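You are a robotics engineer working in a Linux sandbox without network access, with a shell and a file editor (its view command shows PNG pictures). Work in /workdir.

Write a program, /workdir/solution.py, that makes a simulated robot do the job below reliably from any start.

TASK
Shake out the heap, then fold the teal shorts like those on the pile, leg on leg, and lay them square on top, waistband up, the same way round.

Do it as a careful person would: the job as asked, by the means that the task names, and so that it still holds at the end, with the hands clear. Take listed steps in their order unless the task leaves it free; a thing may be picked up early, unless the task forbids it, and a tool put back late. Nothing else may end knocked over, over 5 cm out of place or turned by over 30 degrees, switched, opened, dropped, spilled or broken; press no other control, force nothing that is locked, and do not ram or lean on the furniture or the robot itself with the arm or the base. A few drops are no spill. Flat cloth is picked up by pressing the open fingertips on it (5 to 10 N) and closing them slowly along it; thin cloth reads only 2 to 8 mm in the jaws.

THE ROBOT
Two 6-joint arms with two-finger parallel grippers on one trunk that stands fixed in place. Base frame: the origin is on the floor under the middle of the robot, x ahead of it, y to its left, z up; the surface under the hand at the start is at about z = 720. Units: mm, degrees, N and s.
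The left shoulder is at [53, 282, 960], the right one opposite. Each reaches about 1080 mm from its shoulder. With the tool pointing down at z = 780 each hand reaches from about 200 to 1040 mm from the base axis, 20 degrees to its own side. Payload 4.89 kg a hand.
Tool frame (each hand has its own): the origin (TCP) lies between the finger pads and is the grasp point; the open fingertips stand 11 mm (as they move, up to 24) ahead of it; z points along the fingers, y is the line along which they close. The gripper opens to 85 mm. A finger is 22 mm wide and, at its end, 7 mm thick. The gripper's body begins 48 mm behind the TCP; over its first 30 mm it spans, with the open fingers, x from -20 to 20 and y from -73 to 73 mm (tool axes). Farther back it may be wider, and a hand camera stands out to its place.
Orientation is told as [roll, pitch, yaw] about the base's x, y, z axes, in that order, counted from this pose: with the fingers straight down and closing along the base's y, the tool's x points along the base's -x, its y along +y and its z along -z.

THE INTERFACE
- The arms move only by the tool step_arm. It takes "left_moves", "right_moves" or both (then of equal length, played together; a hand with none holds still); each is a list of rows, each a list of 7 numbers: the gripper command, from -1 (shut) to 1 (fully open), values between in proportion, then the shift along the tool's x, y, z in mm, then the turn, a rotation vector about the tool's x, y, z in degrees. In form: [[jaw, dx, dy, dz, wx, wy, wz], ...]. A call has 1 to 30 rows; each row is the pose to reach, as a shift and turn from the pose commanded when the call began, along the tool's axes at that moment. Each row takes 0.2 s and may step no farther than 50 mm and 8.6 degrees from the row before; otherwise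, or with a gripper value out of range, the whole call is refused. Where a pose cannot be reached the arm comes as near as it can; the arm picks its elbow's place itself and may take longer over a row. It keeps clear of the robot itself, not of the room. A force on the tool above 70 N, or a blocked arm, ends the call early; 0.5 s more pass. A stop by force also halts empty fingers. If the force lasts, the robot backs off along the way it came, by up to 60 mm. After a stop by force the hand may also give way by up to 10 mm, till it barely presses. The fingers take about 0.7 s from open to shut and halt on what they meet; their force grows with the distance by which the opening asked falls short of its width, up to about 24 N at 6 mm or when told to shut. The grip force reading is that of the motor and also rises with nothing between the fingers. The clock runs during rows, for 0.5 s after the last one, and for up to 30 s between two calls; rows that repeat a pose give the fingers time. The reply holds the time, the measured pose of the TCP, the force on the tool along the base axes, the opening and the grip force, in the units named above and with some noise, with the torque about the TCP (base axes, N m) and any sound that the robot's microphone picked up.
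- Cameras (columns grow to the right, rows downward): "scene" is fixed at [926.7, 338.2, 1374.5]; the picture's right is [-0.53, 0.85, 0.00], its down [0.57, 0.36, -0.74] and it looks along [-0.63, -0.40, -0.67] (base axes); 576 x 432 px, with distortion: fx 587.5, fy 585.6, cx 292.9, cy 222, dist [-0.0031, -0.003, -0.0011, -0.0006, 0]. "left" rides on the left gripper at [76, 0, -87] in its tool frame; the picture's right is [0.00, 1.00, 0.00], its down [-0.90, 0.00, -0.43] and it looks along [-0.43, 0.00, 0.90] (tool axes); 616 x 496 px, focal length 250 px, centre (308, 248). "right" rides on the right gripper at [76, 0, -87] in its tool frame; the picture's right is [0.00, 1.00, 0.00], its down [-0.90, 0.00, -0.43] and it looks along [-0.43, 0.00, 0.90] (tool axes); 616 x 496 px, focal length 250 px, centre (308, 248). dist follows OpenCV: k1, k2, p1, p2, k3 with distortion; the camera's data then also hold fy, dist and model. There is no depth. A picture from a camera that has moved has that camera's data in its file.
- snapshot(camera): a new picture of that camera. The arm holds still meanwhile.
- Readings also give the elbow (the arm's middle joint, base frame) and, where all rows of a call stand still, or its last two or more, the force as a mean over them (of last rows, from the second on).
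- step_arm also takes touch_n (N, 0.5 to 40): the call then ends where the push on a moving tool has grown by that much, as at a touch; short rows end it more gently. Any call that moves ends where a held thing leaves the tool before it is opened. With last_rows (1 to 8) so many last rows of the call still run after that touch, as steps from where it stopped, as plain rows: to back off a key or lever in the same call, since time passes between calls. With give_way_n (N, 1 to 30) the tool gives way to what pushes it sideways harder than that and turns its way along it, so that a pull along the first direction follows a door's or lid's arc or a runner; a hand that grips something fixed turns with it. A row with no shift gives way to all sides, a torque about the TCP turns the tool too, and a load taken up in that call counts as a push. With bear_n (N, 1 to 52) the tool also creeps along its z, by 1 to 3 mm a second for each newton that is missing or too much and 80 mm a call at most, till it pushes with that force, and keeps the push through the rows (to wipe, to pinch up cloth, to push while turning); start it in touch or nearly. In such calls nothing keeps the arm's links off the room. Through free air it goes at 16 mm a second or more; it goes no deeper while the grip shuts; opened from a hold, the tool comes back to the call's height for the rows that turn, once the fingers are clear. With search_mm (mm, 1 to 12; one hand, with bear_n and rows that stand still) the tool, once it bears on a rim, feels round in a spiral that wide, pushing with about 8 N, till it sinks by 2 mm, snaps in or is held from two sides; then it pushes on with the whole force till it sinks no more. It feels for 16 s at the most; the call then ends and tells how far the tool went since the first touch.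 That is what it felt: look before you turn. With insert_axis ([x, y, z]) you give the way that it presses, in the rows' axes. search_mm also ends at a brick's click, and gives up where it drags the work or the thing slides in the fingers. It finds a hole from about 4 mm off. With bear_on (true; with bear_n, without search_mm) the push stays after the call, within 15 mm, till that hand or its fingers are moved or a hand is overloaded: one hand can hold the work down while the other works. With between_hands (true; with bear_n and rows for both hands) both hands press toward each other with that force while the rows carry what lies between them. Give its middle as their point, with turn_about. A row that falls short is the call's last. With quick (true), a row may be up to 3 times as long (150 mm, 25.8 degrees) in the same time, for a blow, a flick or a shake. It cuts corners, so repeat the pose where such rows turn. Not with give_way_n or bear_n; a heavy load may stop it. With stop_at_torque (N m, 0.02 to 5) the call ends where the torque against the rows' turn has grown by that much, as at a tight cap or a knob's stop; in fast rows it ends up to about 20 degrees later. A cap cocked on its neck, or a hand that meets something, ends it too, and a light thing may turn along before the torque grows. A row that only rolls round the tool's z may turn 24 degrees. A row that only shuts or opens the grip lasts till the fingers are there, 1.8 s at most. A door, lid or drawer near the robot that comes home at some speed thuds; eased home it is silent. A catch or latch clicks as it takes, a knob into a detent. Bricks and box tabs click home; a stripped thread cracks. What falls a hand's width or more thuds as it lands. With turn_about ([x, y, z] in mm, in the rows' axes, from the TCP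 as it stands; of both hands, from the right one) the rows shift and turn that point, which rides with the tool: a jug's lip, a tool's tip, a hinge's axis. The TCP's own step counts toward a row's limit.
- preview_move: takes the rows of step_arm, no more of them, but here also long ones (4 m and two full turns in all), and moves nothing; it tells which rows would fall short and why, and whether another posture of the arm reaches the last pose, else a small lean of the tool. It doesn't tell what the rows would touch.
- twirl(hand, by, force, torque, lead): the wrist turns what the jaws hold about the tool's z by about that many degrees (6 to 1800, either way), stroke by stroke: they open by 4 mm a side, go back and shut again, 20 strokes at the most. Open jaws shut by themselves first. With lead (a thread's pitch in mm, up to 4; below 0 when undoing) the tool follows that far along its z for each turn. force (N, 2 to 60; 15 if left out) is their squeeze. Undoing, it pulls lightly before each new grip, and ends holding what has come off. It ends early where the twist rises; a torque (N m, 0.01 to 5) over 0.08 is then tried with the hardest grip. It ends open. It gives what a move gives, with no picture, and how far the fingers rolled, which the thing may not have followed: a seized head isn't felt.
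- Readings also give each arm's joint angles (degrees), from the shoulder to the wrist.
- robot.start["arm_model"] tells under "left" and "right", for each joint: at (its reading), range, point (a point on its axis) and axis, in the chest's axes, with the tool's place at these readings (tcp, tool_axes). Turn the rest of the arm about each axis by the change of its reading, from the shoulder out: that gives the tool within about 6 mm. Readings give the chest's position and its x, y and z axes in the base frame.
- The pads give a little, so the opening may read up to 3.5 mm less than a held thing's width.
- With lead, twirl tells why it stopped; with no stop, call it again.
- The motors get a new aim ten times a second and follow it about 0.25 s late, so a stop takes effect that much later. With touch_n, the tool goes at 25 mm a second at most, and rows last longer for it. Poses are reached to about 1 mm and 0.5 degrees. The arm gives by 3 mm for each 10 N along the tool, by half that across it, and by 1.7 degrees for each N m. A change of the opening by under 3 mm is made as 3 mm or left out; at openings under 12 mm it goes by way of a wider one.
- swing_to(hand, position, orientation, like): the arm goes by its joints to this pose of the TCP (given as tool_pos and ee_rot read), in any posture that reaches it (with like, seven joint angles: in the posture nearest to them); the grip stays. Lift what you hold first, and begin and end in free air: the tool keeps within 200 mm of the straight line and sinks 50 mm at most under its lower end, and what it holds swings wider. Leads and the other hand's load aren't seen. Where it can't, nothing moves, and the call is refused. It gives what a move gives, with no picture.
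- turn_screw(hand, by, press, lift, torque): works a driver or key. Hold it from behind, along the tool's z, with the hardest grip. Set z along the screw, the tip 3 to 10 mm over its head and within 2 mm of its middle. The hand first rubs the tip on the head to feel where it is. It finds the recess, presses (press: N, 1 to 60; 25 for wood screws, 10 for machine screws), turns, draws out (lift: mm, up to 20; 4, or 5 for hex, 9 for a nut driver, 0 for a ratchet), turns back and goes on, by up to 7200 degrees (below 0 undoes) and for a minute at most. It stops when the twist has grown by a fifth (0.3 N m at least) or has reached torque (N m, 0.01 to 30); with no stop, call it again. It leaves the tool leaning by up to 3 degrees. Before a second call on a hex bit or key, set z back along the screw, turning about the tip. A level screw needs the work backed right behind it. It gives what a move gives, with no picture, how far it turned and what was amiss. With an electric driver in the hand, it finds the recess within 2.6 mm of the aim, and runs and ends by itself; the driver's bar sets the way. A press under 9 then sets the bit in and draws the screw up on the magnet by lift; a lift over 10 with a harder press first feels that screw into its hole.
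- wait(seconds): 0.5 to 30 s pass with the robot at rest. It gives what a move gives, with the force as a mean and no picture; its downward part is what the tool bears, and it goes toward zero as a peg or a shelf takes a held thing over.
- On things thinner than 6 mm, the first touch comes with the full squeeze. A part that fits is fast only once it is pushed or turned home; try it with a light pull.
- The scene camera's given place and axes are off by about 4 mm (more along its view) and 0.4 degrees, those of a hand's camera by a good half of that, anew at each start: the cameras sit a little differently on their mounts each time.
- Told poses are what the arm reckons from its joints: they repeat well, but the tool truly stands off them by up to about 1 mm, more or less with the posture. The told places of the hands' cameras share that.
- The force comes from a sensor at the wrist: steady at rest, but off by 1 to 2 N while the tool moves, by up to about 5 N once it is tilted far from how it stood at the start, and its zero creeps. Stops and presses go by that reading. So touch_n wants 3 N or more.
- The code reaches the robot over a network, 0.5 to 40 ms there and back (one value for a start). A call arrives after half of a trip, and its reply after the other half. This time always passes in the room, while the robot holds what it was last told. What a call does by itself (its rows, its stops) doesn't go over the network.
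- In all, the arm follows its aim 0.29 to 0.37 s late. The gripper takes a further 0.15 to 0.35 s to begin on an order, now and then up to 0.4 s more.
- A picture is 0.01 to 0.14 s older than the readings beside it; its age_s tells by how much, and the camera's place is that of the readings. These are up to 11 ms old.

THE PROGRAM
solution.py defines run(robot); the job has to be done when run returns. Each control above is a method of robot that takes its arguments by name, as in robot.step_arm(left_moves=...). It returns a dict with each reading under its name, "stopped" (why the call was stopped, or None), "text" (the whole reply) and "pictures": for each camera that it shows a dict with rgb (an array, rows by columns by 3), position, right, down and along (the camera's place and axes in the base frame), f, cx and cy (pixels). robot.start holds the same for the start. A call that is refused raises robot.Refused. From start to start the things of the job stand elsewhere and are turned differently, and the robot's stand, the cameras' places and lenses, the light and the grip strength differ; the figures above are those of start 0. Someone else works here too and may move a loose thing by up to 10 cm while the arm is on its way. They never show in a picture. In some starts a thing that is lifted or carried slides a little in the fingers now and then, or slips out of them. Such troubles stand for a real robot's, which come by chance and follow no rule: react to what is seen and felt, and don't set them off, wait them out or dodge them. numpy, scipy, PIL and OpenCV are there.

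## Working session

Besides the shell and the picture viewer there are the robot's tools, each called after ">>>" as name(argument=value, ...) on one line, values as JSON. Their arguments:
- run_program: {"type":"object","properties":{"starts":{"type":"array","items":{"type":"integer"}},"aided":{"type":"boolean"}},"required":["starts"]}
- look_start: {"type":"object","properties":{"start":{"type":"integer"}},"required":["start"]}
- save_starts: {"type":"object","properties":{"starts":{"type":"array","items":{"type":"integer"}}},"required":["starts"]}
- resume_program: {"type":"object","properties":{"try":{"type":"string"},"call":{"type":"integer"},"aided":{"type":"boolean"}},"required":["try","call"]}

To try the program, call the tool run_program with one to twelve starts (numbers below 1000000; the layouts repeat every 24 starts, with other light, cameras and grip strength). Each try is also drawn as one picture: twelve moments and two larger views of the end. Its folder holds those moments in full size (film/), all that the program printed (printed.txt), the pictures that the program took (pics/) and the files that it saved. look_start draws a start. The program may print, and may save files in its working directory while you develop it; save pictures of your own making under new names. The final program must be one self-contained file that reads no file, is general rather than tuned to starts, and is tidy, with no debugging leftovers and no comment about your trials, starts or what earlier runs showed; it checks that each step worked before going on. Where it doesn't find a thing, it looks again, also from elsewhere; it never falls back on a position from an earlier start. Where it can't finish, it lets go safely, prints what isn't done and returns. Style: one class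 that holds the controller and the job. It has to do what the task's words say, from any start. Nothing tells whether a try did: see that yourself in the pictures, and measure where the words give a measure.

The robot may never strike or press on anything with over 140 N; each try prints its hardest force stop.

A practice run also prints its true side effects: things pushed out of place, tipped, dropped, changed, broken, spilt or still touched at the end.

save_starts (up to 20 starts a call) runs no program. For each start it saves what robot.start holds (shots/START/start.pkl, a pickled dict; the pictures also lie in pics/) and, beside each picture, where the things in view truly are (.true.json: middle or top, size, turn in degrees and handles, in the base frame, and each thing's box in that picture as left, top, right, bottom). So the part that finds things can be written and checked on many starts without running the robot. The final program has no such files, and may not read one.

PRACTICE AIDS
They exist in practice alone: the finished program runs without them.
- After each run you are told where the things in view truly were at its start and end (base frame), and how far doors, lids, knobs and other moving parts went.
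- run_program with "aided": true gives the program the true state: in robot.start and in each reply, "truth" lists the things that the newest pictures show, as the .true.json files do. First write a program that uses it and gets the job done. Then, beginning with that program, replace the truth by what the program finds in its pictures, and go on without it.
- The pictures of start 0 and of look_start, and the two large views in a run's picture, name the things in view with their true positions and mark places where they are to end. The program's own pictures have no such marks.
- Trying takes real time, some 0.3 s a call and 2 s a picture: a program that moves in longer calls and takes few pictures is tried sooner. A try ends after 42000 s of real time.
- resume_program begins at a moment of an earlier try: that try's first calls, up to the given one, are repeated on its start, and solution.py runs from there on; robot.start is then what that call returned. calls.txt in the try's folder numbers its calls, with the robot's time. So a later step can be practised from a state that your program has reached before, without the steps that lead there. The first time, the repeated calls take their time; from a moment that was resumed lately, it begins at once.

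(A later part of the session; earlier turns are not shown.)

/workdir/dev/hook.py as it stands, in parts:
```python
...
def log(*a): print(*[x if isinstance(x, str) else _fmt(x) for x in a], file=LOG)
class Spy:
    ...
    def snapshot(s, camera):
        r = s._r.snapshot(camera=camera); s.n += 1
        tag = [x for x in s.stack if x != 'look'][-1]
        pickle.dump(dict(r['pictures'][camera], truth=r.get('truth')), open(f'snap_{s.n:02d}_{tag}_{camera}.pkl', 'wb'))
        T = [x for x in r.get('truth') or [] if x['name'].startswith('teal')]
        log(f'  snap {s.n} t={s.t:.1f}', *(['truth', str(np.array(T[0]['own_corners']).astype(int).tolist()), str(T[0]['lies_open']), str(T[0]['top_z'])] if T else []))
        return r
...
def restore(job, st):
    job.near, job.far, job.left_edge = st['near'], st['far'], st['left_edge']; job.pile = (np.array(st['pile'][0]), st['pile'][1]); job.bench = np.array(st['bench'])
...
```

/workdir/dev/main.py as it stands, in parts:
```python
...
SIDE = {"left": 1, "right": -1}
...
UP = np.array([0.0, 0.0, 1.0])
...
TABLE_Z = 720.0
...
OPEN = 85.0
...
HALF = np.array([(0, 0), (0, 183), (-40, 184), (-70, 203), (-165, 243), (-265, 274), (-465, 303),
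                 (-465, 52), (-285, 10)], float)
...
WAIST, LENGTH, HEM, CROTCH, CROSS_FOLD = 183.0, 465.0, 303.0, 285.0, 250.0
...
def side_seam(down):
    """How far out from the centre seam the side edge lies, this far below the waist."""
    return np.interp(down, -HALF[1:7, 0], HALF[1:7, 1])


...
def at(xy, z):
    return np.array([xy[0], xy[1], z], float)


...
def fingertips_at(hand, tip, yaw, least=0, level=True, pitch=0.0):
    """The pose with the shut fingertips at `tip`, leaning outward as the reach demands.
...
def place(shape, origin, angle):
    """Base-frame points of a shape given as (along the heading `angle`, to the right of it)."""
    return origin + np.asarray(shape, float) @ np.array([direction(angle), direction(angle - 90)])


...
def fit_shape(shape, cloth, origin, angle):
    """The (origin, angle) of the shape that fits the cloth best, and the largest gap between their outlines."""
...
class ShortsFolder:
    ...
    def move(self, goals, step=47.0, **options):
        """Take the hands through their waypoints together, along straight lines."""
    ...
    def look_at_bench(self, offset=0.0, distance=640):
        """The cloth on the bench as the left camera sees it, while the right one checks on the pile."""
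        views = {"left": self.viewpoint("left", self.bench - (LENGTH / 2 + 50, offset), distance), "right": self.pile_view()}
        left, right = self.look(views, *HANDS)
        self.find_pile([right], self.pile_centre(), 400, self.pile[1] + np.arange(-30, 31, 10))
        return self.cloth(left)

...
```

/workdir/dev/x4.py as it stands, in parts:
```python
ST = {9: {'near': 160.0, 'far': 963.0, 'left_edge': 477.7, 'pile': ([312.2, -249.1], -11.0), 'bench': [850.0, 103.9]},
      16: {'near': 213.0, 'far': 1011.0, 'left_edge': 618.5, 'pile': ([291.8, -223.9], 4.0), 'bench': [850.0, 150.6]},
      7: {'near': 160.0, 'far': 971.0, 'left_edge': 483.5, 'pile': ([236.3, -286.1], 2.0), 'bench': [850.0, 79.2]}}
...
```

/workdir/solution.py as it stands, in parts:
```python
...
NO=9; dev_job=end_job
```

```bash
cd /workdir; cat dev/hook.py; cat dev/x4.py; cat dev/v.sh dev/ed.py; ls runs/036*; cat runs/036*/printed.txt | tail -30; tail -12 runs/036*/calls.txt | cut -c1-250
```

```text
# ---- development hook
import pickle, time, traceback
CAP = 300
LOG = open('log.txt', 'w', buffering=1)
def _fmt(x):
    if isinstance(x, np.ndarray): return f'<{x.shape}>' if x.size > 8 else str(np.round(x).astype(int).tolist())
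    if isinstance(x, dict): return '<pic>' if 'rgb' in x else '{' + ', '.join(f'{k}:{_fmt(v)}' for k, v in x.items()) + '}'
    if isinstance(x, (list, tuple)): return '(' + ', '.join(map(_fmt, x)) + ')'
    if isinstance(x, (float, np.floating)): return f'{x:.2f}' if abs(x) < 10 else f'{x:.0f}'
    return str(x)[:60]
def log(*a): print(*[x if isinstance(x, str) else _fmt(x) for x in a], file=LOG)
class Spy:
    def __init__(s, r): s._r = r; s.n = 0; s.t = r.start['t']; s.stack = ['']; s.calls = 0
    def __getattr__(s, k): return getattr(s._r, k)
    def step_arm(s, **k):
        if s.t - s._r.start['t'] > CAP: raise SystemError('time cap')
        r = s._r.step_arm(**k); s.t = r['t']; s.calls += 1
        why = [l[:230] for l in r['text'].split('\n') if 'out of reach' in l]
        if why or r['stopped']: log('  !!', s.stack[-1], str(r['stopped']), *why)
        if 'bear_n' in k: log('  bear', *[f"{h[0]} {_fmt(np.array(r[h+'_tool_pos']))} F{_fmt(np.array(r[h+'_ft_force']))} w{r[h+'_width']}" for h in HANDS if h + '_moves' in k])
        return r
    def preview_move(s, **k):
        r = s._r.preview_move(**k)
        if 'fall short' in r['text']: log('  preview', s.stack[-1], r['text'][:200].replace('\n', '|'))
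        return r
    def snapshot(s, camera):
        r = s._r.snapshot(camera=camera); s.n += 1
        tag = [x for x in s.stack if x != 'look'][-1]
        pickle.dump(dict(r['pictures'][camera], truth=r.get('truth')), open(f'snap_{s.n:02d}_{tag}_{camera}.pkl', 'wb'))
        T = [x for x in r.get('truth') or [] if x['name'].startswith('teal')]
        log(f'  snap {s.n} t={s.t:.1f}', *(['truth', str(np.array(T[0]['own_corners']).astype(int).tolist()), str(T[0]['lies_open']), str(T[0]['top_z'])] if T else []))
        return r
QUIET = {'adopt_measured_pose', 'rows', 'play', 'waypoints', 'move', 'can', 'first_possible', 'set_gap', 'lifted_axes', 'rest', 'look', 'viewpoint', 'cloth', 'pile_centre', 'hanging_point', 'from_side', 'side_views', 'upright_grip', 'grip_at', 'release', 'fit_pile', 'holds', 'work', 'check_hold', 'entry', 'fold_path', 'pile_path', 'pile_view', 'choose_bench', 'look_at_bench', 'pinch', 'find_heap', 'measure_table', 'between_hands', 'carry', 'find_pile', 'clear', 'gap_to_pile', 'ends', 'legs_apart', 'lies_across', 'choose_step', 'held'}
def _wrap(job, spy, name):
    f = getattr(job, name)
    def g(*a, **k):
        spy.stack.append(name); t0 = spy.t
        try:
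            r = f(*a, **k); log(f'{t0:.1f}-{spy.t:.1f}', name, '' if name in ('find_pile', 'measure_table') else a, '->', (r and {k: (v[0], round(np.degrees(np.arccos(min(1, -v[1][0][1][2, 2])))), round(yaw_of(v[1][0][1]))) for k, v in r.items()}) if name == 'plan_fold' else job.pile if name == 'find_pile' and r else r, *(['PILE', job.pile] if name == 'measure_result' else []), *(['w', [job.reading[h + '_width'] for h in HANDS]] if name in ('shake', 'catch_lowest_corner', 'pick_up') else []))
            if name in ('survey',): log('  STATE', repr(dict(near=job.near and float(job.near), far=job.far and float(job.far), left_edge=job.left_edge and float(job.left_edge), pile=job.pile and (job.pile[0].round(1).tolist(), job.pile[1]), bench=None if job.bench is None else job.bench.round(1).tolist())))
            return r
        except Exception as e: log(f'{t0:.1f}-{spy.t:.1f}', name, 'RAISED', str(e)[:200]); raise
        finally: spy.stack.pop()
    setattr(job, name, g)
_fit = fit_shape
def fit_shape(shape, *a):
    r = _fit(shape, *a); log('  fit', 'FLAT' if shape is FLAT else 'HALF' if shape is HALF else 'FOLDED', r); return r
def restore(job, st):
    job.near, job.far, job.left_edge = st['near'], st['far'], st['left_edge']; job.pile = (np.array(st['pile'][0]), st['pile'][1]); job.bench = np.array(st['bench'])
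def dev_job(job): job.work()
def run(robot):
    spy = Spy(robot); job = ShortsFolder(spy)
    for name in vars(ShortsFolder):
        if not name.startswith('_') and name not in QUIET: _wrap(job, spy, name)
    try: dev_job(job)
    except Exception as e: log(traceback.format_exc()); print('EXC', str(e)[:100])
ST = {9: {'near': 160.0, 'far': 963.0, 'left_edge': 477.7, 'pile': ([312.2, -249.1], -11.0), 'bench': [850.0, 103.9]},
      16: {'near': 213.0, 'far': 1011.0, 'left_edge': 618.5, 'pile': ([291.8, -223.9], 4.0), 'bench': [850.0, 150.6]},
      7: {'near': 160.0, 'far': 971.0, 'left_edge': 483.5, 'pile': ([236.3, -286.1], 2.0), 'bench': [850.0, 79.2]}}
def path3(hand, source, target, angle, down, along, inside, t0, t1, e_along, e_inside, lean, swing, arc=0.27, slack=0, low=18):
    start = place([(-down * along, inside)], source, angle)[0]
    end = place([(-down * e_along, -e_inside)], target, angle)[0]
    path = []
    for phase in np.linspace(0, np.pi, 10):
        height = low + arc * np.linalg.norm(end - start) * np.sin(phase)
        tip = at(start + (end - start) * (1 - np.cos(phase)) / 2 - down * slack * np.sin(phase) * direction(angle), TABLE_Z + height)
        least = lean * (1 if down > 0 else 1 - phase / np.pi) + swing * np.sin(phase)
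        path.append(fingertips_at(hand, tip, angle + t0 + (t1 - t0) * (1 - np.cos(phase)) / 2, int(least), level=phase == 0))
    return start, path
def dev_job(job):
    restore(job, ST[NO]); log('VARIANT', repr(V))
    cloth = job.look_at_bench(); _, angle, _ = fit_shape(FLAT, cloth, job.bench, 0.)
    waist = extreme(cloth, angle + 40), extreme(cloth, angle - 40), angle, 1
    hem = extreme(cloth, angle + 140), extreme(cloth, angle - 140), angle, -1
    plan = {'left': path3('left', *waist, *V['w'], **V.get('k', {})), 'right': path3('right', *hem, *V['h'], **V.get('k', {}))}
    log('can', job.can({hand: job.entry(hand, path[0]) + path for hand, (_, path) in plan.items()}))
    job.move({hand: job.entry(hand, path[0]) for hand, (_, path) in plan.items()})
    job.pinch({hand: (spot, path[0][1]) for hand, (spot, path) in plan.items()}, V['gap'])
    def pics():
        if V.get('pics'): job.robot.snapshot(camera='left'); job.robot.snapshot(camera='right'); job.robot.snapshot(camera='scene')
    if V.get('pics'):
        pics()
        for a, b in ((1, 3), (3, 6), (6, 10)): job.move({hand: path[a:b] for hand, (_, path) in plan.items()}); pics()
    else: job.move({hand: path[1:] for hand, (_, path) in plan.items()}, step=V.get('step', 47))
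    job.check_hold(HANDS); job.release(HANDS, V.get('open', 50.))
    fit_shape(HALF, job.look_at_bench(HEM / 2, 480), job.bench, 0.)
def brush_job(job):
    restore(job, ST[NO]); log('VARIANT', repr(V))
    origin, angle, _ = fit_shape(HALF, job.look_at_bench(HEM / 2, 480), job.bench, 0.)
    job.move({'left': job.rest('left')})
    axes = tool(angle + 90, V['lean'], angle - 90); ahead = 11 if V['gap'] > 80 else 24
    for down in V['at']:
        edge = np.interp(down, -HALF[1:7, 0], HALF[1:7, 1])
        def P(out, h): return at(place([(-down, edge + out)], origin, angle)[0], TABLE_Z + h) - ahead * axes[:, 2], axes, V['gap']
        job.move({'right': [P(-110, 70), P(-100, V['z'] + 8), P(-95, V['z'])]})
        job.move({'right': [P(5, V['z']), P(25, 50)]}, step=25)
        log('F', np.array(job.reading['right_ft_force']))
    fit_shape(HALF, job.look_at_bench(HEM / 2, 480), job.bench, 0.)
def auto_job(job):
    restore(job, ST[NO]); log('VARIANT', repr(V))
    cloth = job.look_at_bench(); _, angle, _ = fit_shape(FLAT, cloth, job.bench, 0.)
    waist = extreme(cloth, angle + 40), extreme(cloth, angle - 40), angle, 1
    hem = extreme(cloth, angle + 140), extreme(cloth, angle - 140), angle, -1
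    a, b = V['at']; wi = 183 - np.interp(a, -HALF[1:7, 0], HALF[1:7, 1]); hi = 303 - np.interp(465 - b, -HALF[1:7, 0], HALF[1:7, 1])
    for skew, lean, swing, wl in ((0, 0, 30, 24), (0, 15, 30, 24), (0, 27, 25, 24), (0, 27, 25, 33), (30, 27, 25, 24), (55, 27, 25, 24), (55, 33, 25, 33), (80, 33, 25, 24)):
        plan = {'left': path3('left', *waist, a, wi, 0, 0, a, wi + 12, wl, 0), 'right': path3('right', *hem, b, hi + skew * .1, skew, -skew * V.get('mirror', 1), b, hi + 12, lean, swing)}
        if job.can({hand: job.entry(hand, path[0]) + path for hand, (_, path) in plan.items()}): break
    else: return log('can none')
    log('can', skew, lean, swing, wl)
    job.move({hand: job.entry(hand, path[0]) for hand, (_, path) in plan.items()})
    job.pinch({hand: (spot, path[0][1]) for hand, (spot, path) in plan.items()}, 44.)
    job.move({hand: path[1:] for hand, (_, path) in plan.items()})
    job.check_hold(HANDS); job.release(HANDS)
    fit_shape(HALF, job.look_at_bench(HEM / 2, 480), job.bench, 0.)
plain_job = dev_job
def brush2(job):
    restore(job, ST[NO]); log('VARIANT', repr(V)); origin, angle = np.array(V['pose'][:2], float), V['pose'][2]
    job.move({'left': job.rest('left')})
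    axes = tool(angle + 90, V['lean'], angle - 90); ahead = 11 if V['gap'] > 80 else 24
    for down in V['at']:
        edge = np.interp(down, -HALF[1:7, 0], HALF[1:7, 1])
        def P(out, h): return at(place([(-down, edge + out)], origin, angle)[0], TABLE_Z + h) - ahead * axes[:, 2], axes, V['gap']
        z = V['path'][0][1]
        job.move({'right': [P(-115, 70), P(-105, z + 8), P(*V['path'][0])]})
        job.move({'right': [P(*q) for q in V['path'][1:]]}, step=V.get('step', 25))
    fit_shape(HALF, job.look_at_bench(HEM / 2, 480), job.bench, 0.)
def brush3(job):
    restore(job, ST[NO]); log('VARIANT', repr(V)); origin, angle = np.array(V['pose'][:2], float), V['pose'][2]
    def P(hand, down, out, h, lean=0):
        axes = tool(angle - SIDE[hand] * 90, lean, angle + SIDE[hand] * 90)
        return at(place([(-down, out)], origin, angle)[0], TABLE_Z + h) - 11 * axes[:, 2], axes, OPEN
    for hold, down in V['at']:
        edge = np.interp(down, -HALF[1:7, 0], HALF[1:7, 1]); z = V['z']; first = max(edge - 95, V['least']); L = V['lean']
        job.move({'left': [P('left', hold, 25, 60, -L), P('left', hold, 25, 10, -L)], 'right': [P('right', down, first, 60, -L), P('right', down, first, z + 10, -L)]})
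        job.play({'left': [(job.position['left'], job.axes['left'], OPEN)] * 2}, bear_n=5, bear_on=True)
        job.move({'right': [P('right', down, first, z, -L), P('right', down, edge + 15, z, -L), P('right', down, edge + 25, 60, -L)]}, step=30)
        log('F', np.array(job.reading['left_ft_force']), np.array(job.reading['left_tool_pos']))
        job.move({'left': P('left', hold, 25, 60, -L)})
    fit_shape(HALF, job.look_at_bench(HEM / 2, 480), job.bench, 0.)
def end_job(job):
    restore(job, ST[NO]); job.steps = ['shake_out', 'fold_leg_on_leg']
    for _ in range(2):
        name, *a = job.choose_step(); job.steps.append(name); getattr(job, name)(*a)
    job.measure_result()
#!/bin/bash
# v.sh experiment 'python settings'
cd /workdir; (cat dev/main.py dev/hook.py dev/$1.py; echo "$2") > solution.py
s=open('/workdir/dev/main.py').read()
def rep(a,b,n=1):
    global s
    assert s.count(a)==n,(a,s.count(a)); s=s.replace(a,b)
def between(a,b,new):
    global s
    i=s.index(a); j=s.index(b,i); s=s[:i]+new+s[j:]
def save(): open('/workdir/dev/main.py','w').write(s)
calls.txt
film
film.png
log.txt
pics
printed.txt
snap_01__left.pkl
snap_02__right.pkl
solution.py
EXC stopped in row 7 (right hand): the force on the tool passed its limit at 86 N (the readings are from
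71 173.0 s step_arm
72 175.4 s step_arm
73 176.4 s step_arm
74 176.5 s snapshot
75 176.5 s snapshot
76 180.2 s step_arm
77 181.4 s step_arm
78 183.4 s step_arm
79 184.4 s step_arm
80 186.4 s step_arm
81 187.7 s step_arm
82 189.4 s step_arm
```

```bash
cd /workdir; cat runs/036*/log.txt | cut -c1-400; ls runs/036*/film
```

```text
  snap 1 t=176.4 truth [[408, -179, 747], [418, -176, 727], [874, -66, 723], [842, -51, 755]] 0.46 767.0
  snap 2 t=176.4 truth [[408, -179, 747], [418, -176, 727], [874, -66, 723], [842, -51, 755]] 0.46 767.0
  fit HALF ([862, 112], 0.22, 17)
  bear l [592, 93, 736] F[0, 1, 2] w85.2
  bear l [752, 91, 737] F[-1, 1, 6] w85.5
  !! smooth_edge stopped in row 7 (right hand): the force on the tool passed its limit at 86 N (the readings are from after the stop); the commanded pose is now the measured one
176.4-189.4 smooth_edge RAISED stopped in row 7 (right hand): the force on the tool passed its limit at 86 N (the readings are from after the stop); the commanded pose is now the measured one
Traceback (most recent call last):
  File "solution.py", line 925, in run
    try: dev_job(job)
         ~~~~~~~^^^^^
  File "solution.py", line 1013, in end_job
    name, *a = job.choose_step(); job.steps.append(name); getattr(job, name)(*a)
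                                                          ~~~~~~~~~~~~~~~~~~^^^^
  File "solution.py", line 909, in g
    r = f(*a, **k); log(f'{t0:.1f}-{spy.t:.1f}', name, '' if name in ('find_pile', 'measure_table') else a, '->', (r and {k: (v[0], round(np.degrees(np.arccos(min(1, -v[1][0][1][2, 2])))), round(yaw_of(v[1][0][1]))) for k, v in r.items()}) if name == 'plan_fold' else job.pile if name == 'find_pile' and r else r, *(['PILE', job.pile] if name == 'measure_result' else []), *(['w', [job.reading[h + '_
  File "solution.py", line 779, in smooth_edge
    self.move({"right": [pose("right", down, out, height)
    ~~~~~~~~~^^^^^^^^^^^^^^^^^^^^^^^^^^^^^^^^^^^^^^^^^^^^
  File "solution.py", line 309, in move
    self.play(tracks, **options)
    ~~~~~~~~~^^^^^^^^^^^^^^^^^^^
  File "solution.py", line 273, in play
    raise RuntimeError(stopped)
RuntimeError: stopped in row 7 (right hand): the force on the tool passed its limit at 86 N (the readings are from after the stop); the commanded pose is now the measured one

00_173s.png
01_173s.png
02_173s.png
03_183s.png
04_183s.png
05_183s.png
06_183s.png
07_183s.png
08_183s.png
09_189s.png
10_189s.png
11_189s.png
```

View /workdir/runs/036_start9/film.png

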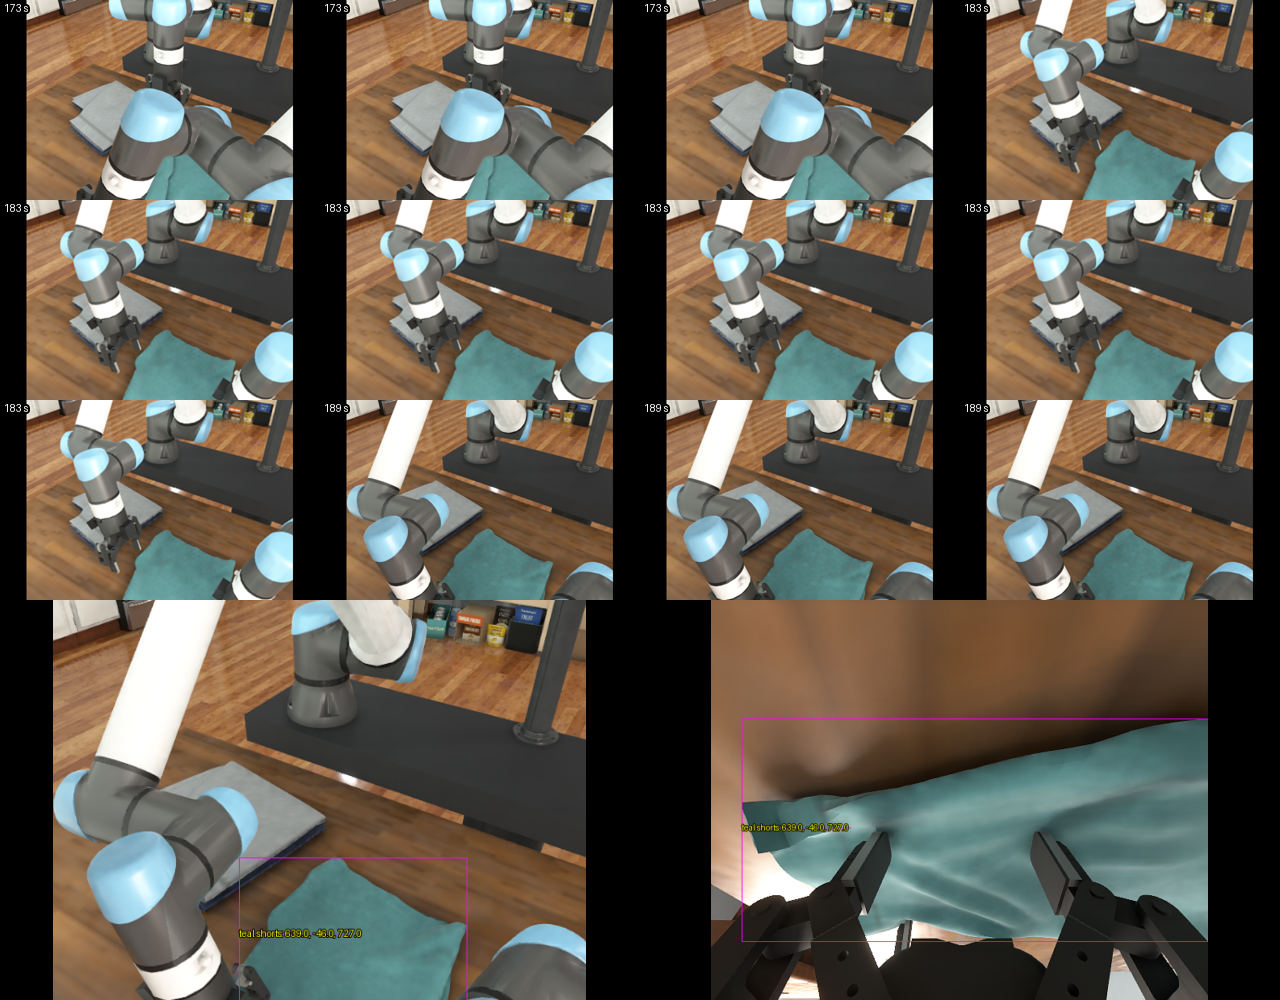

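```bash
cd /workdir; cat >> dev/x4.py <<'E'
def probe(job):
    restore(job, ST[NO]); origin, angle = np.array([862., 112.]), 0.22
    def pose(hand, down, out, height):
        tip = at(place([(-down, out)], origin, angle)[0], TABLE_Z + height)
        axes = fingertips_at(hand, tip, angle - SIDE[hand] * 90, 15)[1]
        return tip - 11 * axes[:, 2], axes, OPEN
    for i, out in enumerate(range(130, 245, 14)):
        job.move({'right': pose('right', 110, out, 12)}, step=15)
        log(out, *[np.array(job.reading[k]) for k in ('right_tool_pos', 'right_ft_force', 'left_tool_pos', 'left_ft_force')], job.reading['right_ft_torque'])
        if i % 2 == 0: job.robot.snapshot(camera='right')
    job.move({'right': pose('right', 110, 245, 60)}); job.move({'left': pose('left', 110, 22, 60)})
    fit_shape(HALF, job.look_at_bench(HEM / 2, 480), job.bench, 0.)
E
dev/v.sh x4 "NO=9; dev_job=probe"; cat dev/half.py dev/mont.py dev/show.sh dev/lg.sh
```

```text
import sys,glob,re; sys.path.insert(0,'/workdir/dev')
from viz import *
# half.py res rundirs : last left picture, upright, round the cloth
res=float(sys.argv[1]); ims=[]
for d in sys.argv[2:]:
    f=d if d.endswith('.pkl') else sorted(glob.glob(d+'/snap_*left.pkl'))[-1]; p=load(f); T=[t for t in p['truth'] if t['name'].startswith('teal')][0]; c=T['centre']
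    im=ortho(p,(c[0]-280,c[0]+280),(c[1]-190,c[1]+190),728,res,0)[:int(560/res),:int(380/res)].copy()
    for q in T['own_corners']: cv2.circle(im,(int((c[1]+190-q[1])/res),int((c[0]+280-q[0])/res)),2,(255,0,255),1)
    cv2.putText(im,f.split('/')[1]+f" top{T['top_z']:.0f}",(3,14),0,0.45,(255,255,255),1); ims.append(im)
cols=min(len(ims),int(1600/ims[0].shape[1]))
while len(ims)%cols: ims.append(np.zeros_like(ims[0]))
cv2.imwrite('/workdir/pics/m.png',np.vstack([np.hstack(ims[i:i+cols]) for i in range(0,len(ims),cols)]))
import sys, cv2, numpy as np, os
# usage: mont.py out cols scale files...
out=sys.argv[1]; cols=int(sys.argv[2]); sc=float(sys.argv[3]); fs=sys.argv[4:]
ims=[]
for f in fs:
    im=cv2.imread(f)
    if not ims: W,H=int(im.shape[1]*sc),int(im.shape[0]*sc)
    k=min(W/im.shape[1],H/im.shape[0])
    im=cv2.resize(im,None,fx=k,fy=k,interpolation=cv2.INTER_AREA if k<1 else cv2.INTER_CUBIC)[:H,:W]
    c=np.zeros((H,W,3),np.uint8); c[:im.shape[0],:im.shape[1]]=im
    t=os.path.basename(f)[:-4]
    if len(set(os.path.dirname(x) for x in fs))>1: t=f.split('/')[1]+' '+t
    cv2.putText(c,t,(3,14),0,0.45,(0,0,0),3); cv2.putText(c,t,(3,14),0,0.45,(0,255,255),1); ims.append(c)
while len(ims)%cols: ims.append(np.zeros_like(ims[0]))
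cv2.imwrite(out,np.vstack([np.hstack(ims[i:i+cols]) for i in range(0,len(ims),cols)]))
#!/bin/bash
# show.sh 'ortho glob' res  'raw glob' : newest run
cd /workdir; d=${D:-$(ls -d runs/* | tail -1)}; echo $d; grep -v truth $d/log.txt | tail -${N:-14}; grep truth $d/log.txt | tail -${NT:-2}; tail -1 $d/calls.txt
python3 - "$d" "$@" <<'P'
import sys,glob,os,subprocess; sys.path.insert(0,'dev')
from viz import *
d=sys.argv[1]; fs=sorted(sum([glob.glob(f'{d}/snap_*{k}*') for k in sys.argv[2].split(',')],[]))
subprocess.run(['python3','dev/om.py',str(len(fs)),sys.argv[3]]+fs); a=cv2.imread('pics/m.png')
if len(sys.argv)>4:
    fs=sorted(sum([glob.glob(f'{d}/snap_*{k}*') for k in sys.argv[4].split(',')],[])); h=a.shape[0]//2; ims=[]
    for f in fs:
        im=load(f)['rgb'][:,:,::-1]; im=cv2.resize(im,(int(h*1.24),h),interpolation=cv2.INTER_AREA); cv2.putText(im,os.path.basename(f)[5:-4],(3,14),0,.45,(0,255,255),1); ims.append(im)
    if len(ims)%2: ims.append(ims[0]*0)
    k=len(ims)//2; a=np.hstack([a[:2*h],np.vstack([np.hstack(ims[:k]),np.hstack(ims[k:])])])
cv2.imwrite('pics/m.png',a)
P
#!/bin/bash
# lg.sh run-prefix [regex]
for d in /workdir/runs/$1*; do echo "== $(basename $d)"; grep -E "${2:-RAISED|!!|preview|bear|catch_|find_waist|pick_up|survey|shake }" $d/log.txt | grep -v "^    \|File \|shake_out RAISED" | sed -E 's/\(<[^>]*>\)//; s/catch_lowest_corner/catch/; s/ -> None//' | cut -c1-${W:-170}; done
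```

>>> resume_program(try="036_start9", call=81, aided=true)

```text
start 9: the program ran to its end; ended at 197 s after 16 calls; force stops 0; side effects: none; picture: runs/037_start9/film.png
truly, at the start (base frame, mm): teal shorts middle [534.0, -93.0, 752.0], its own corners (two of the hem, then the upper outer ends) [[554.0, -47.0, 721.0], [443.0, -34.0, 721.0], [404.0, -143.0, 725.0], [535.0, -192.0, 723.0]], the middle of its top edge [452.0, -102.0, 721.0], 18% lying open; folded grey shorts middle [417.0, -421.0, 744.0], turned -101.0 degrees; folded blue shorts middle [409.0, -416.0, 728.0], turned -102.0 degrees
truly, at the end (base frame, mm): teal shorts middle [639.0, -35.0, 727.0], its own corners (two of the hem, then the upper outer ends) [[403.0, -188.0, 737.0], [418.0, -177.0, 727.0], [874.0, -70.0, 723.0], [847.0, -87.0, 745.0]], the middle of its top edge [863.0, 88.0, 746.0], 47% lying open; folded blue shorts middle [409.0, -416.0, 728.0], turned -102.0 degrees; folded grey shorts middle [417.0, -421.0, 744.0], turned -101.0 degrees
EXC stopped in row 2 (left hand): the held thing left the tool; the commanded pose is now the measured o
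```

```bash
cd /workdir; cut -c1-250 runs/037*/log.txt | head -30; python3 dev/mont.py pics/m.png 3 0.7 runs/037*/pics/*right*.png; ls runs/037*/pics
```

```text
130 [752, -22, 743] [0, -1, 0] [752, 91, 737] [-1, 1, 6] (0.16, 0.00, 0.00)
  snap 1 t=188.5 truth [[403, -188, 738], [418, -177, 727], [873, -70, 723], [844, -76, 749]] 0.46 754.0
144 [752, -36, 743] [0, 1, -1] [752, 90, 737] [-1, 1, 6] (0.06, -0.02, 0.02)
158 [752, -47, 743] [0, 7, -1] [752, 89, 737] [0, -5, 6] (0.17, 0.02, 0.35)
  snap 2 t=190.2 truth [[403, -188, 738], [418, -177, 727], [873, -70, 723], [847, -87, 745]] 0.46 752.0
172 [752, -58, 743] [0, 17, -2] [751, 85, 736] [-1, -13, 8] (0.23, 0.01, 0.76)
186 [751, -68, 743] [0, 28, -1] [750, 80, 736] [-1, -24, 10] (0.37, 0.11, 1.27)
  snap 3 t=191.8 truth [[403, -188, 738], [418, -177, 727], [872, -75, 722], [846, -98, 742]] 0.46 752.0
200 [750, -77, 743] [1, 39, -2] [751, 76, 736] [0, -34, 13] (0.60, 0.12, 1.74)
214 [752, -105, 743] [1, 4, -1] [753, 87, 733] [1, -6, 12] (0.12, 0.02, -0.20)
  snap 4 t=193.5 truth [[403, -188, 737], [418, -177, 727], [873, -73, 723], [846, -94, 744]] 0.47 753.0
228 [753, -119, 743] [1, 4, -1] [752, 87, 733] [1, -4, 8] (0.18, -0.02, -0.20)
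242 [752, -134, 743] [0, 0, -1] [752, 89, 734] [1, -3, 7] (0.07, 0.04, -0.01)
  snap 5 t=195.2 truth [[403, -188, 737], [418, -177, 727], [874, -70, 723], [848, -87, 744]] 0.46 756.0
  !!  stopped in row 2 (left hand): the held thing left the tool; the commanded pose is now the measured one
Traceback (most recent call last):
  File "solution.py", line 925, in run
    try: dev_job(job)
         ~~~~~~~^^^^^
  File "solution.py", line 1025, in probe
    job.move({'right': pose('right', 110, 245, 60)}); job.move({'left': pose('left', 110, 22, 60)})
                                                      ~~~~~~~~^^^^^^^^^^^^^^^^^^^^^^^^^^^^^^^^^^^^^
  File "solution.py", line 309, in move
    self.play(tracks, **options)
    ~~~~~~~~~^^^^^^^^^^^^^^^^^^^
  File "solution.py", line 273, in play
    raise RuntimeError(stopped)
RuntimeError: stopped in row 2 (left hand): the held thing left the tool; the commanded pose is now the measured one

113_right.json
113_right.png
116_right.json
116_right.png
119_right.json
119_right.png
123_right.json
123_right.png
126_right.json
126_right.png
```

View /workdir/pics/m.png

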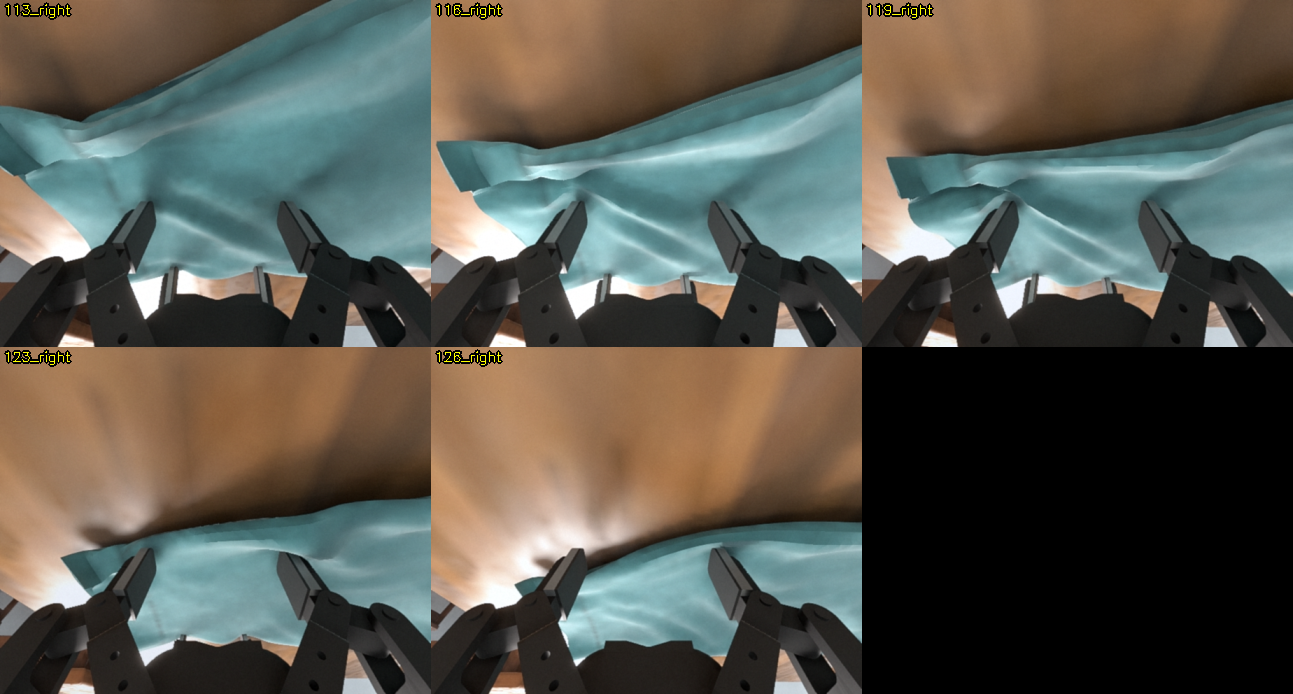

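```bash
cd /workdir; cat >> dev/x4.py <<'E'
def brush4(job):
    restore(job, ST[NO]); log('VARIANT', repr(V)); origin, angle = np.array(V['pose'][:2], float), V['pose'][2]
    def pose(hand, down, out, height):
        tip = at(place([(-down, out)], origin, angle)[0], TABLE_Z + height)
        axes = fingertips_at(hand, tip, angle - SIDE[hand] * 90, V.get('lean', 15))[1]
        return tip - 11 * axes[:, 2], axes, OPEN
    def away(goals):
        for _ in range(3):
            try: return job.move(goals)
            except RuntimeError as e:
                if 'left the tool' not in str(e): raise
    for down, held, z in V['at']:
        edge = side_seam(down); first = max(edge - 95, held + 108)
        job.move({'left': [pose('left', down, held, 60), pose('left', down, held, 25), pose('left', down, held, V['hz'])], 'right': [pose('right', down, first, 60), pose('right', down, first, 28), pose('right', down, first, z + 3)]})
        job.move({'right': [pose('right', down, first + 15, z), pose('right', down, edge + 8, z)]}, step=30, touch_n=10)
        log('F', *[np.array(job.reading[k]) for k in ('right_tool_pos', 'right_ft_force', 'left_tool_pos', 'left_ft_force')])
        away({'right': (job.position['right'] + 55 * UP,)})
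        away({'left': pose('left', down, held, 60)})
        if V.get('each'): fit_shape(HALF, job.look_at_bench(HEM / 2, 400), job.bench, 0.)
    if not V.get('each'): fit_shape(HALF, job.look_at_bench(HEM / 2, 400), job.bench, 0.)
E
dev/v.sh x4 "NO=9; dev_job=brush4; V=dict(pose=(862,112,0.2), hz=8, at=[(240,25,14),(130,25,17),(360,80,13)], each=1)"
```

```text
(no output)
```

>>> resume_program(try="031_start9", call=72, aided=true)

```text
start 9: the program ran to its end; ended at 214 s after 19 calls; force stops 1, the hardest at 88 N; side effects: none; picture: runs/038_start9/film.png
truly, at the start (base frame, mm): teal shorts middle [534.0, -93.0, 752.0], its own corners (two of the hem, then the upper outer ends) [[554.0, -47.0, 721.0], [443.0, -34.0, 721.0], [404.0, -143.0, 725.0], [535.0, -192.0, 723.0]], the middle of its top edge [452.0, -102.0, 721.0], 18% lying open; folded grey shorts middle [417.0, -421.0, 744.0], turned -101.0 degrees; folded blue shorts middle [409.0, -416.0, 728.0], turned -102.0 degrees
truly, at the end (base frame, mm): teal shorts middle [607.0, -93.0, 733.0], its own corners (two of the hem, then the upper outer ends) [[472.0, -5.0, 746.0], [414.0, -179.0, 728.0], [858.0, -79.0, 723.0], [737.0, -226.0, 742.0]], the middle of its top edge [779.0, -151.0, 737.0], 40% lying open; folded grey shorts middle [417.0, -421.0, 744.0], turned -101.0 degrees; folded blue shorts middle [409.0, -416.0, 728.0], turned -102.0 degrees
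EXC stopped in row 9 (left hand): the force on the tool passed its limit at 88 N (the readings are from
```

```bash
cd /workdir; d=$(ls -d runs/* | tail -1); cut -c1-200 $d/log.txt | head -30; python3 dev/half.py 0.95 runs/036_start9/snap_01__left.pkl $d/snap_*left.pkl
```

```text
VARIANT {'pose': (862, 112, 0.2), 'hz': 8, 'at': [(240, 25, 14), (130, 25, 17), (360, 80, 13)], 'each': 1}
F [623, -168, 743] [0, 1, -1] [622, 90, 739] [0, 0, 1]
  snap 1 t=189.0 truth [[401, -184, 729], [418, -177, 727], [874, -70, 723], [844, -75, 749]] 0.46 756.0
  snap 2 t=189.0 truth [[401, -184, 729], [418, -177, 727], [874, -70, 723], [844, -75, 749]] 0.46 756.0
  fit HALF ([866, 104], -0.48, 20)
F [733, -127, 748] [0, 1, -1] [732, 91, 739] [0, 0, 1]
  snap 3 t=203.0 truth [[401, -184, 729], [418, -177, 727], [873, -70, 723], [842, -81, 746]] 0.47 751.0
  snap 4 t=203.0 truth [[401, -184, 729], [418, -177, 727], [873, -70, 723], [842, -81, 746]] 0.47 751.0
  fit HALF ([869, 95], -1.65, 14)
  !!  stopped in row 3 (right hand): the force on the tool changed by as much as was asked; the commanded pose now lies on the row's line, as far along as the tool got
F [503, -139, 742] [0, 4, 0] [502, 31, 740] [0, -3, 0]
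  !!  stopped in row 9 (left hand): the force on the tool passed its limit at 88 N (the readings are from after the stop); the commanded pose is now the measured one
Traceback (most recent call last):
  File "solution.py", line 925, in run
    try: dev_job(job)
         ~~~~~~~^^^^^
  File "solution.py", line 1045, in brush4
    if V.get('each'): fit_shape(HALF, job.look_at_bench(HEM / 2, 400), job.bench, 0.)
                                      ~~~~~~~~~~~~~~~~~^^^^^^^^^^^^^^
  File "solution.py", line 431, in look_at_bench
    left, right = self.look(views, *HANDS)
                  ~~~~~~~~~^^^^^^^^^^^^^^^
  File "solution.py", line 402, in look
    self.move({hand: path + path[-1:] for hand, path in self.waypoints(goals).items()})
    ~~~~~~~~~^^^^^^^^^^^^^^^^^^^^^^^^^^^^^^^^^^^^^^^^^^^^^^^^^^^^^^^^^^^^^^^^^^^^^^^^^^
  File "solution.py", line 309, in move
    self.play(tracks, **options)
    ~~~~~~~~~^^^^^^^^^^^^^^^^^^^
  File "solution.py", line 273, in play
    raise RuntimeError(stopped)
```

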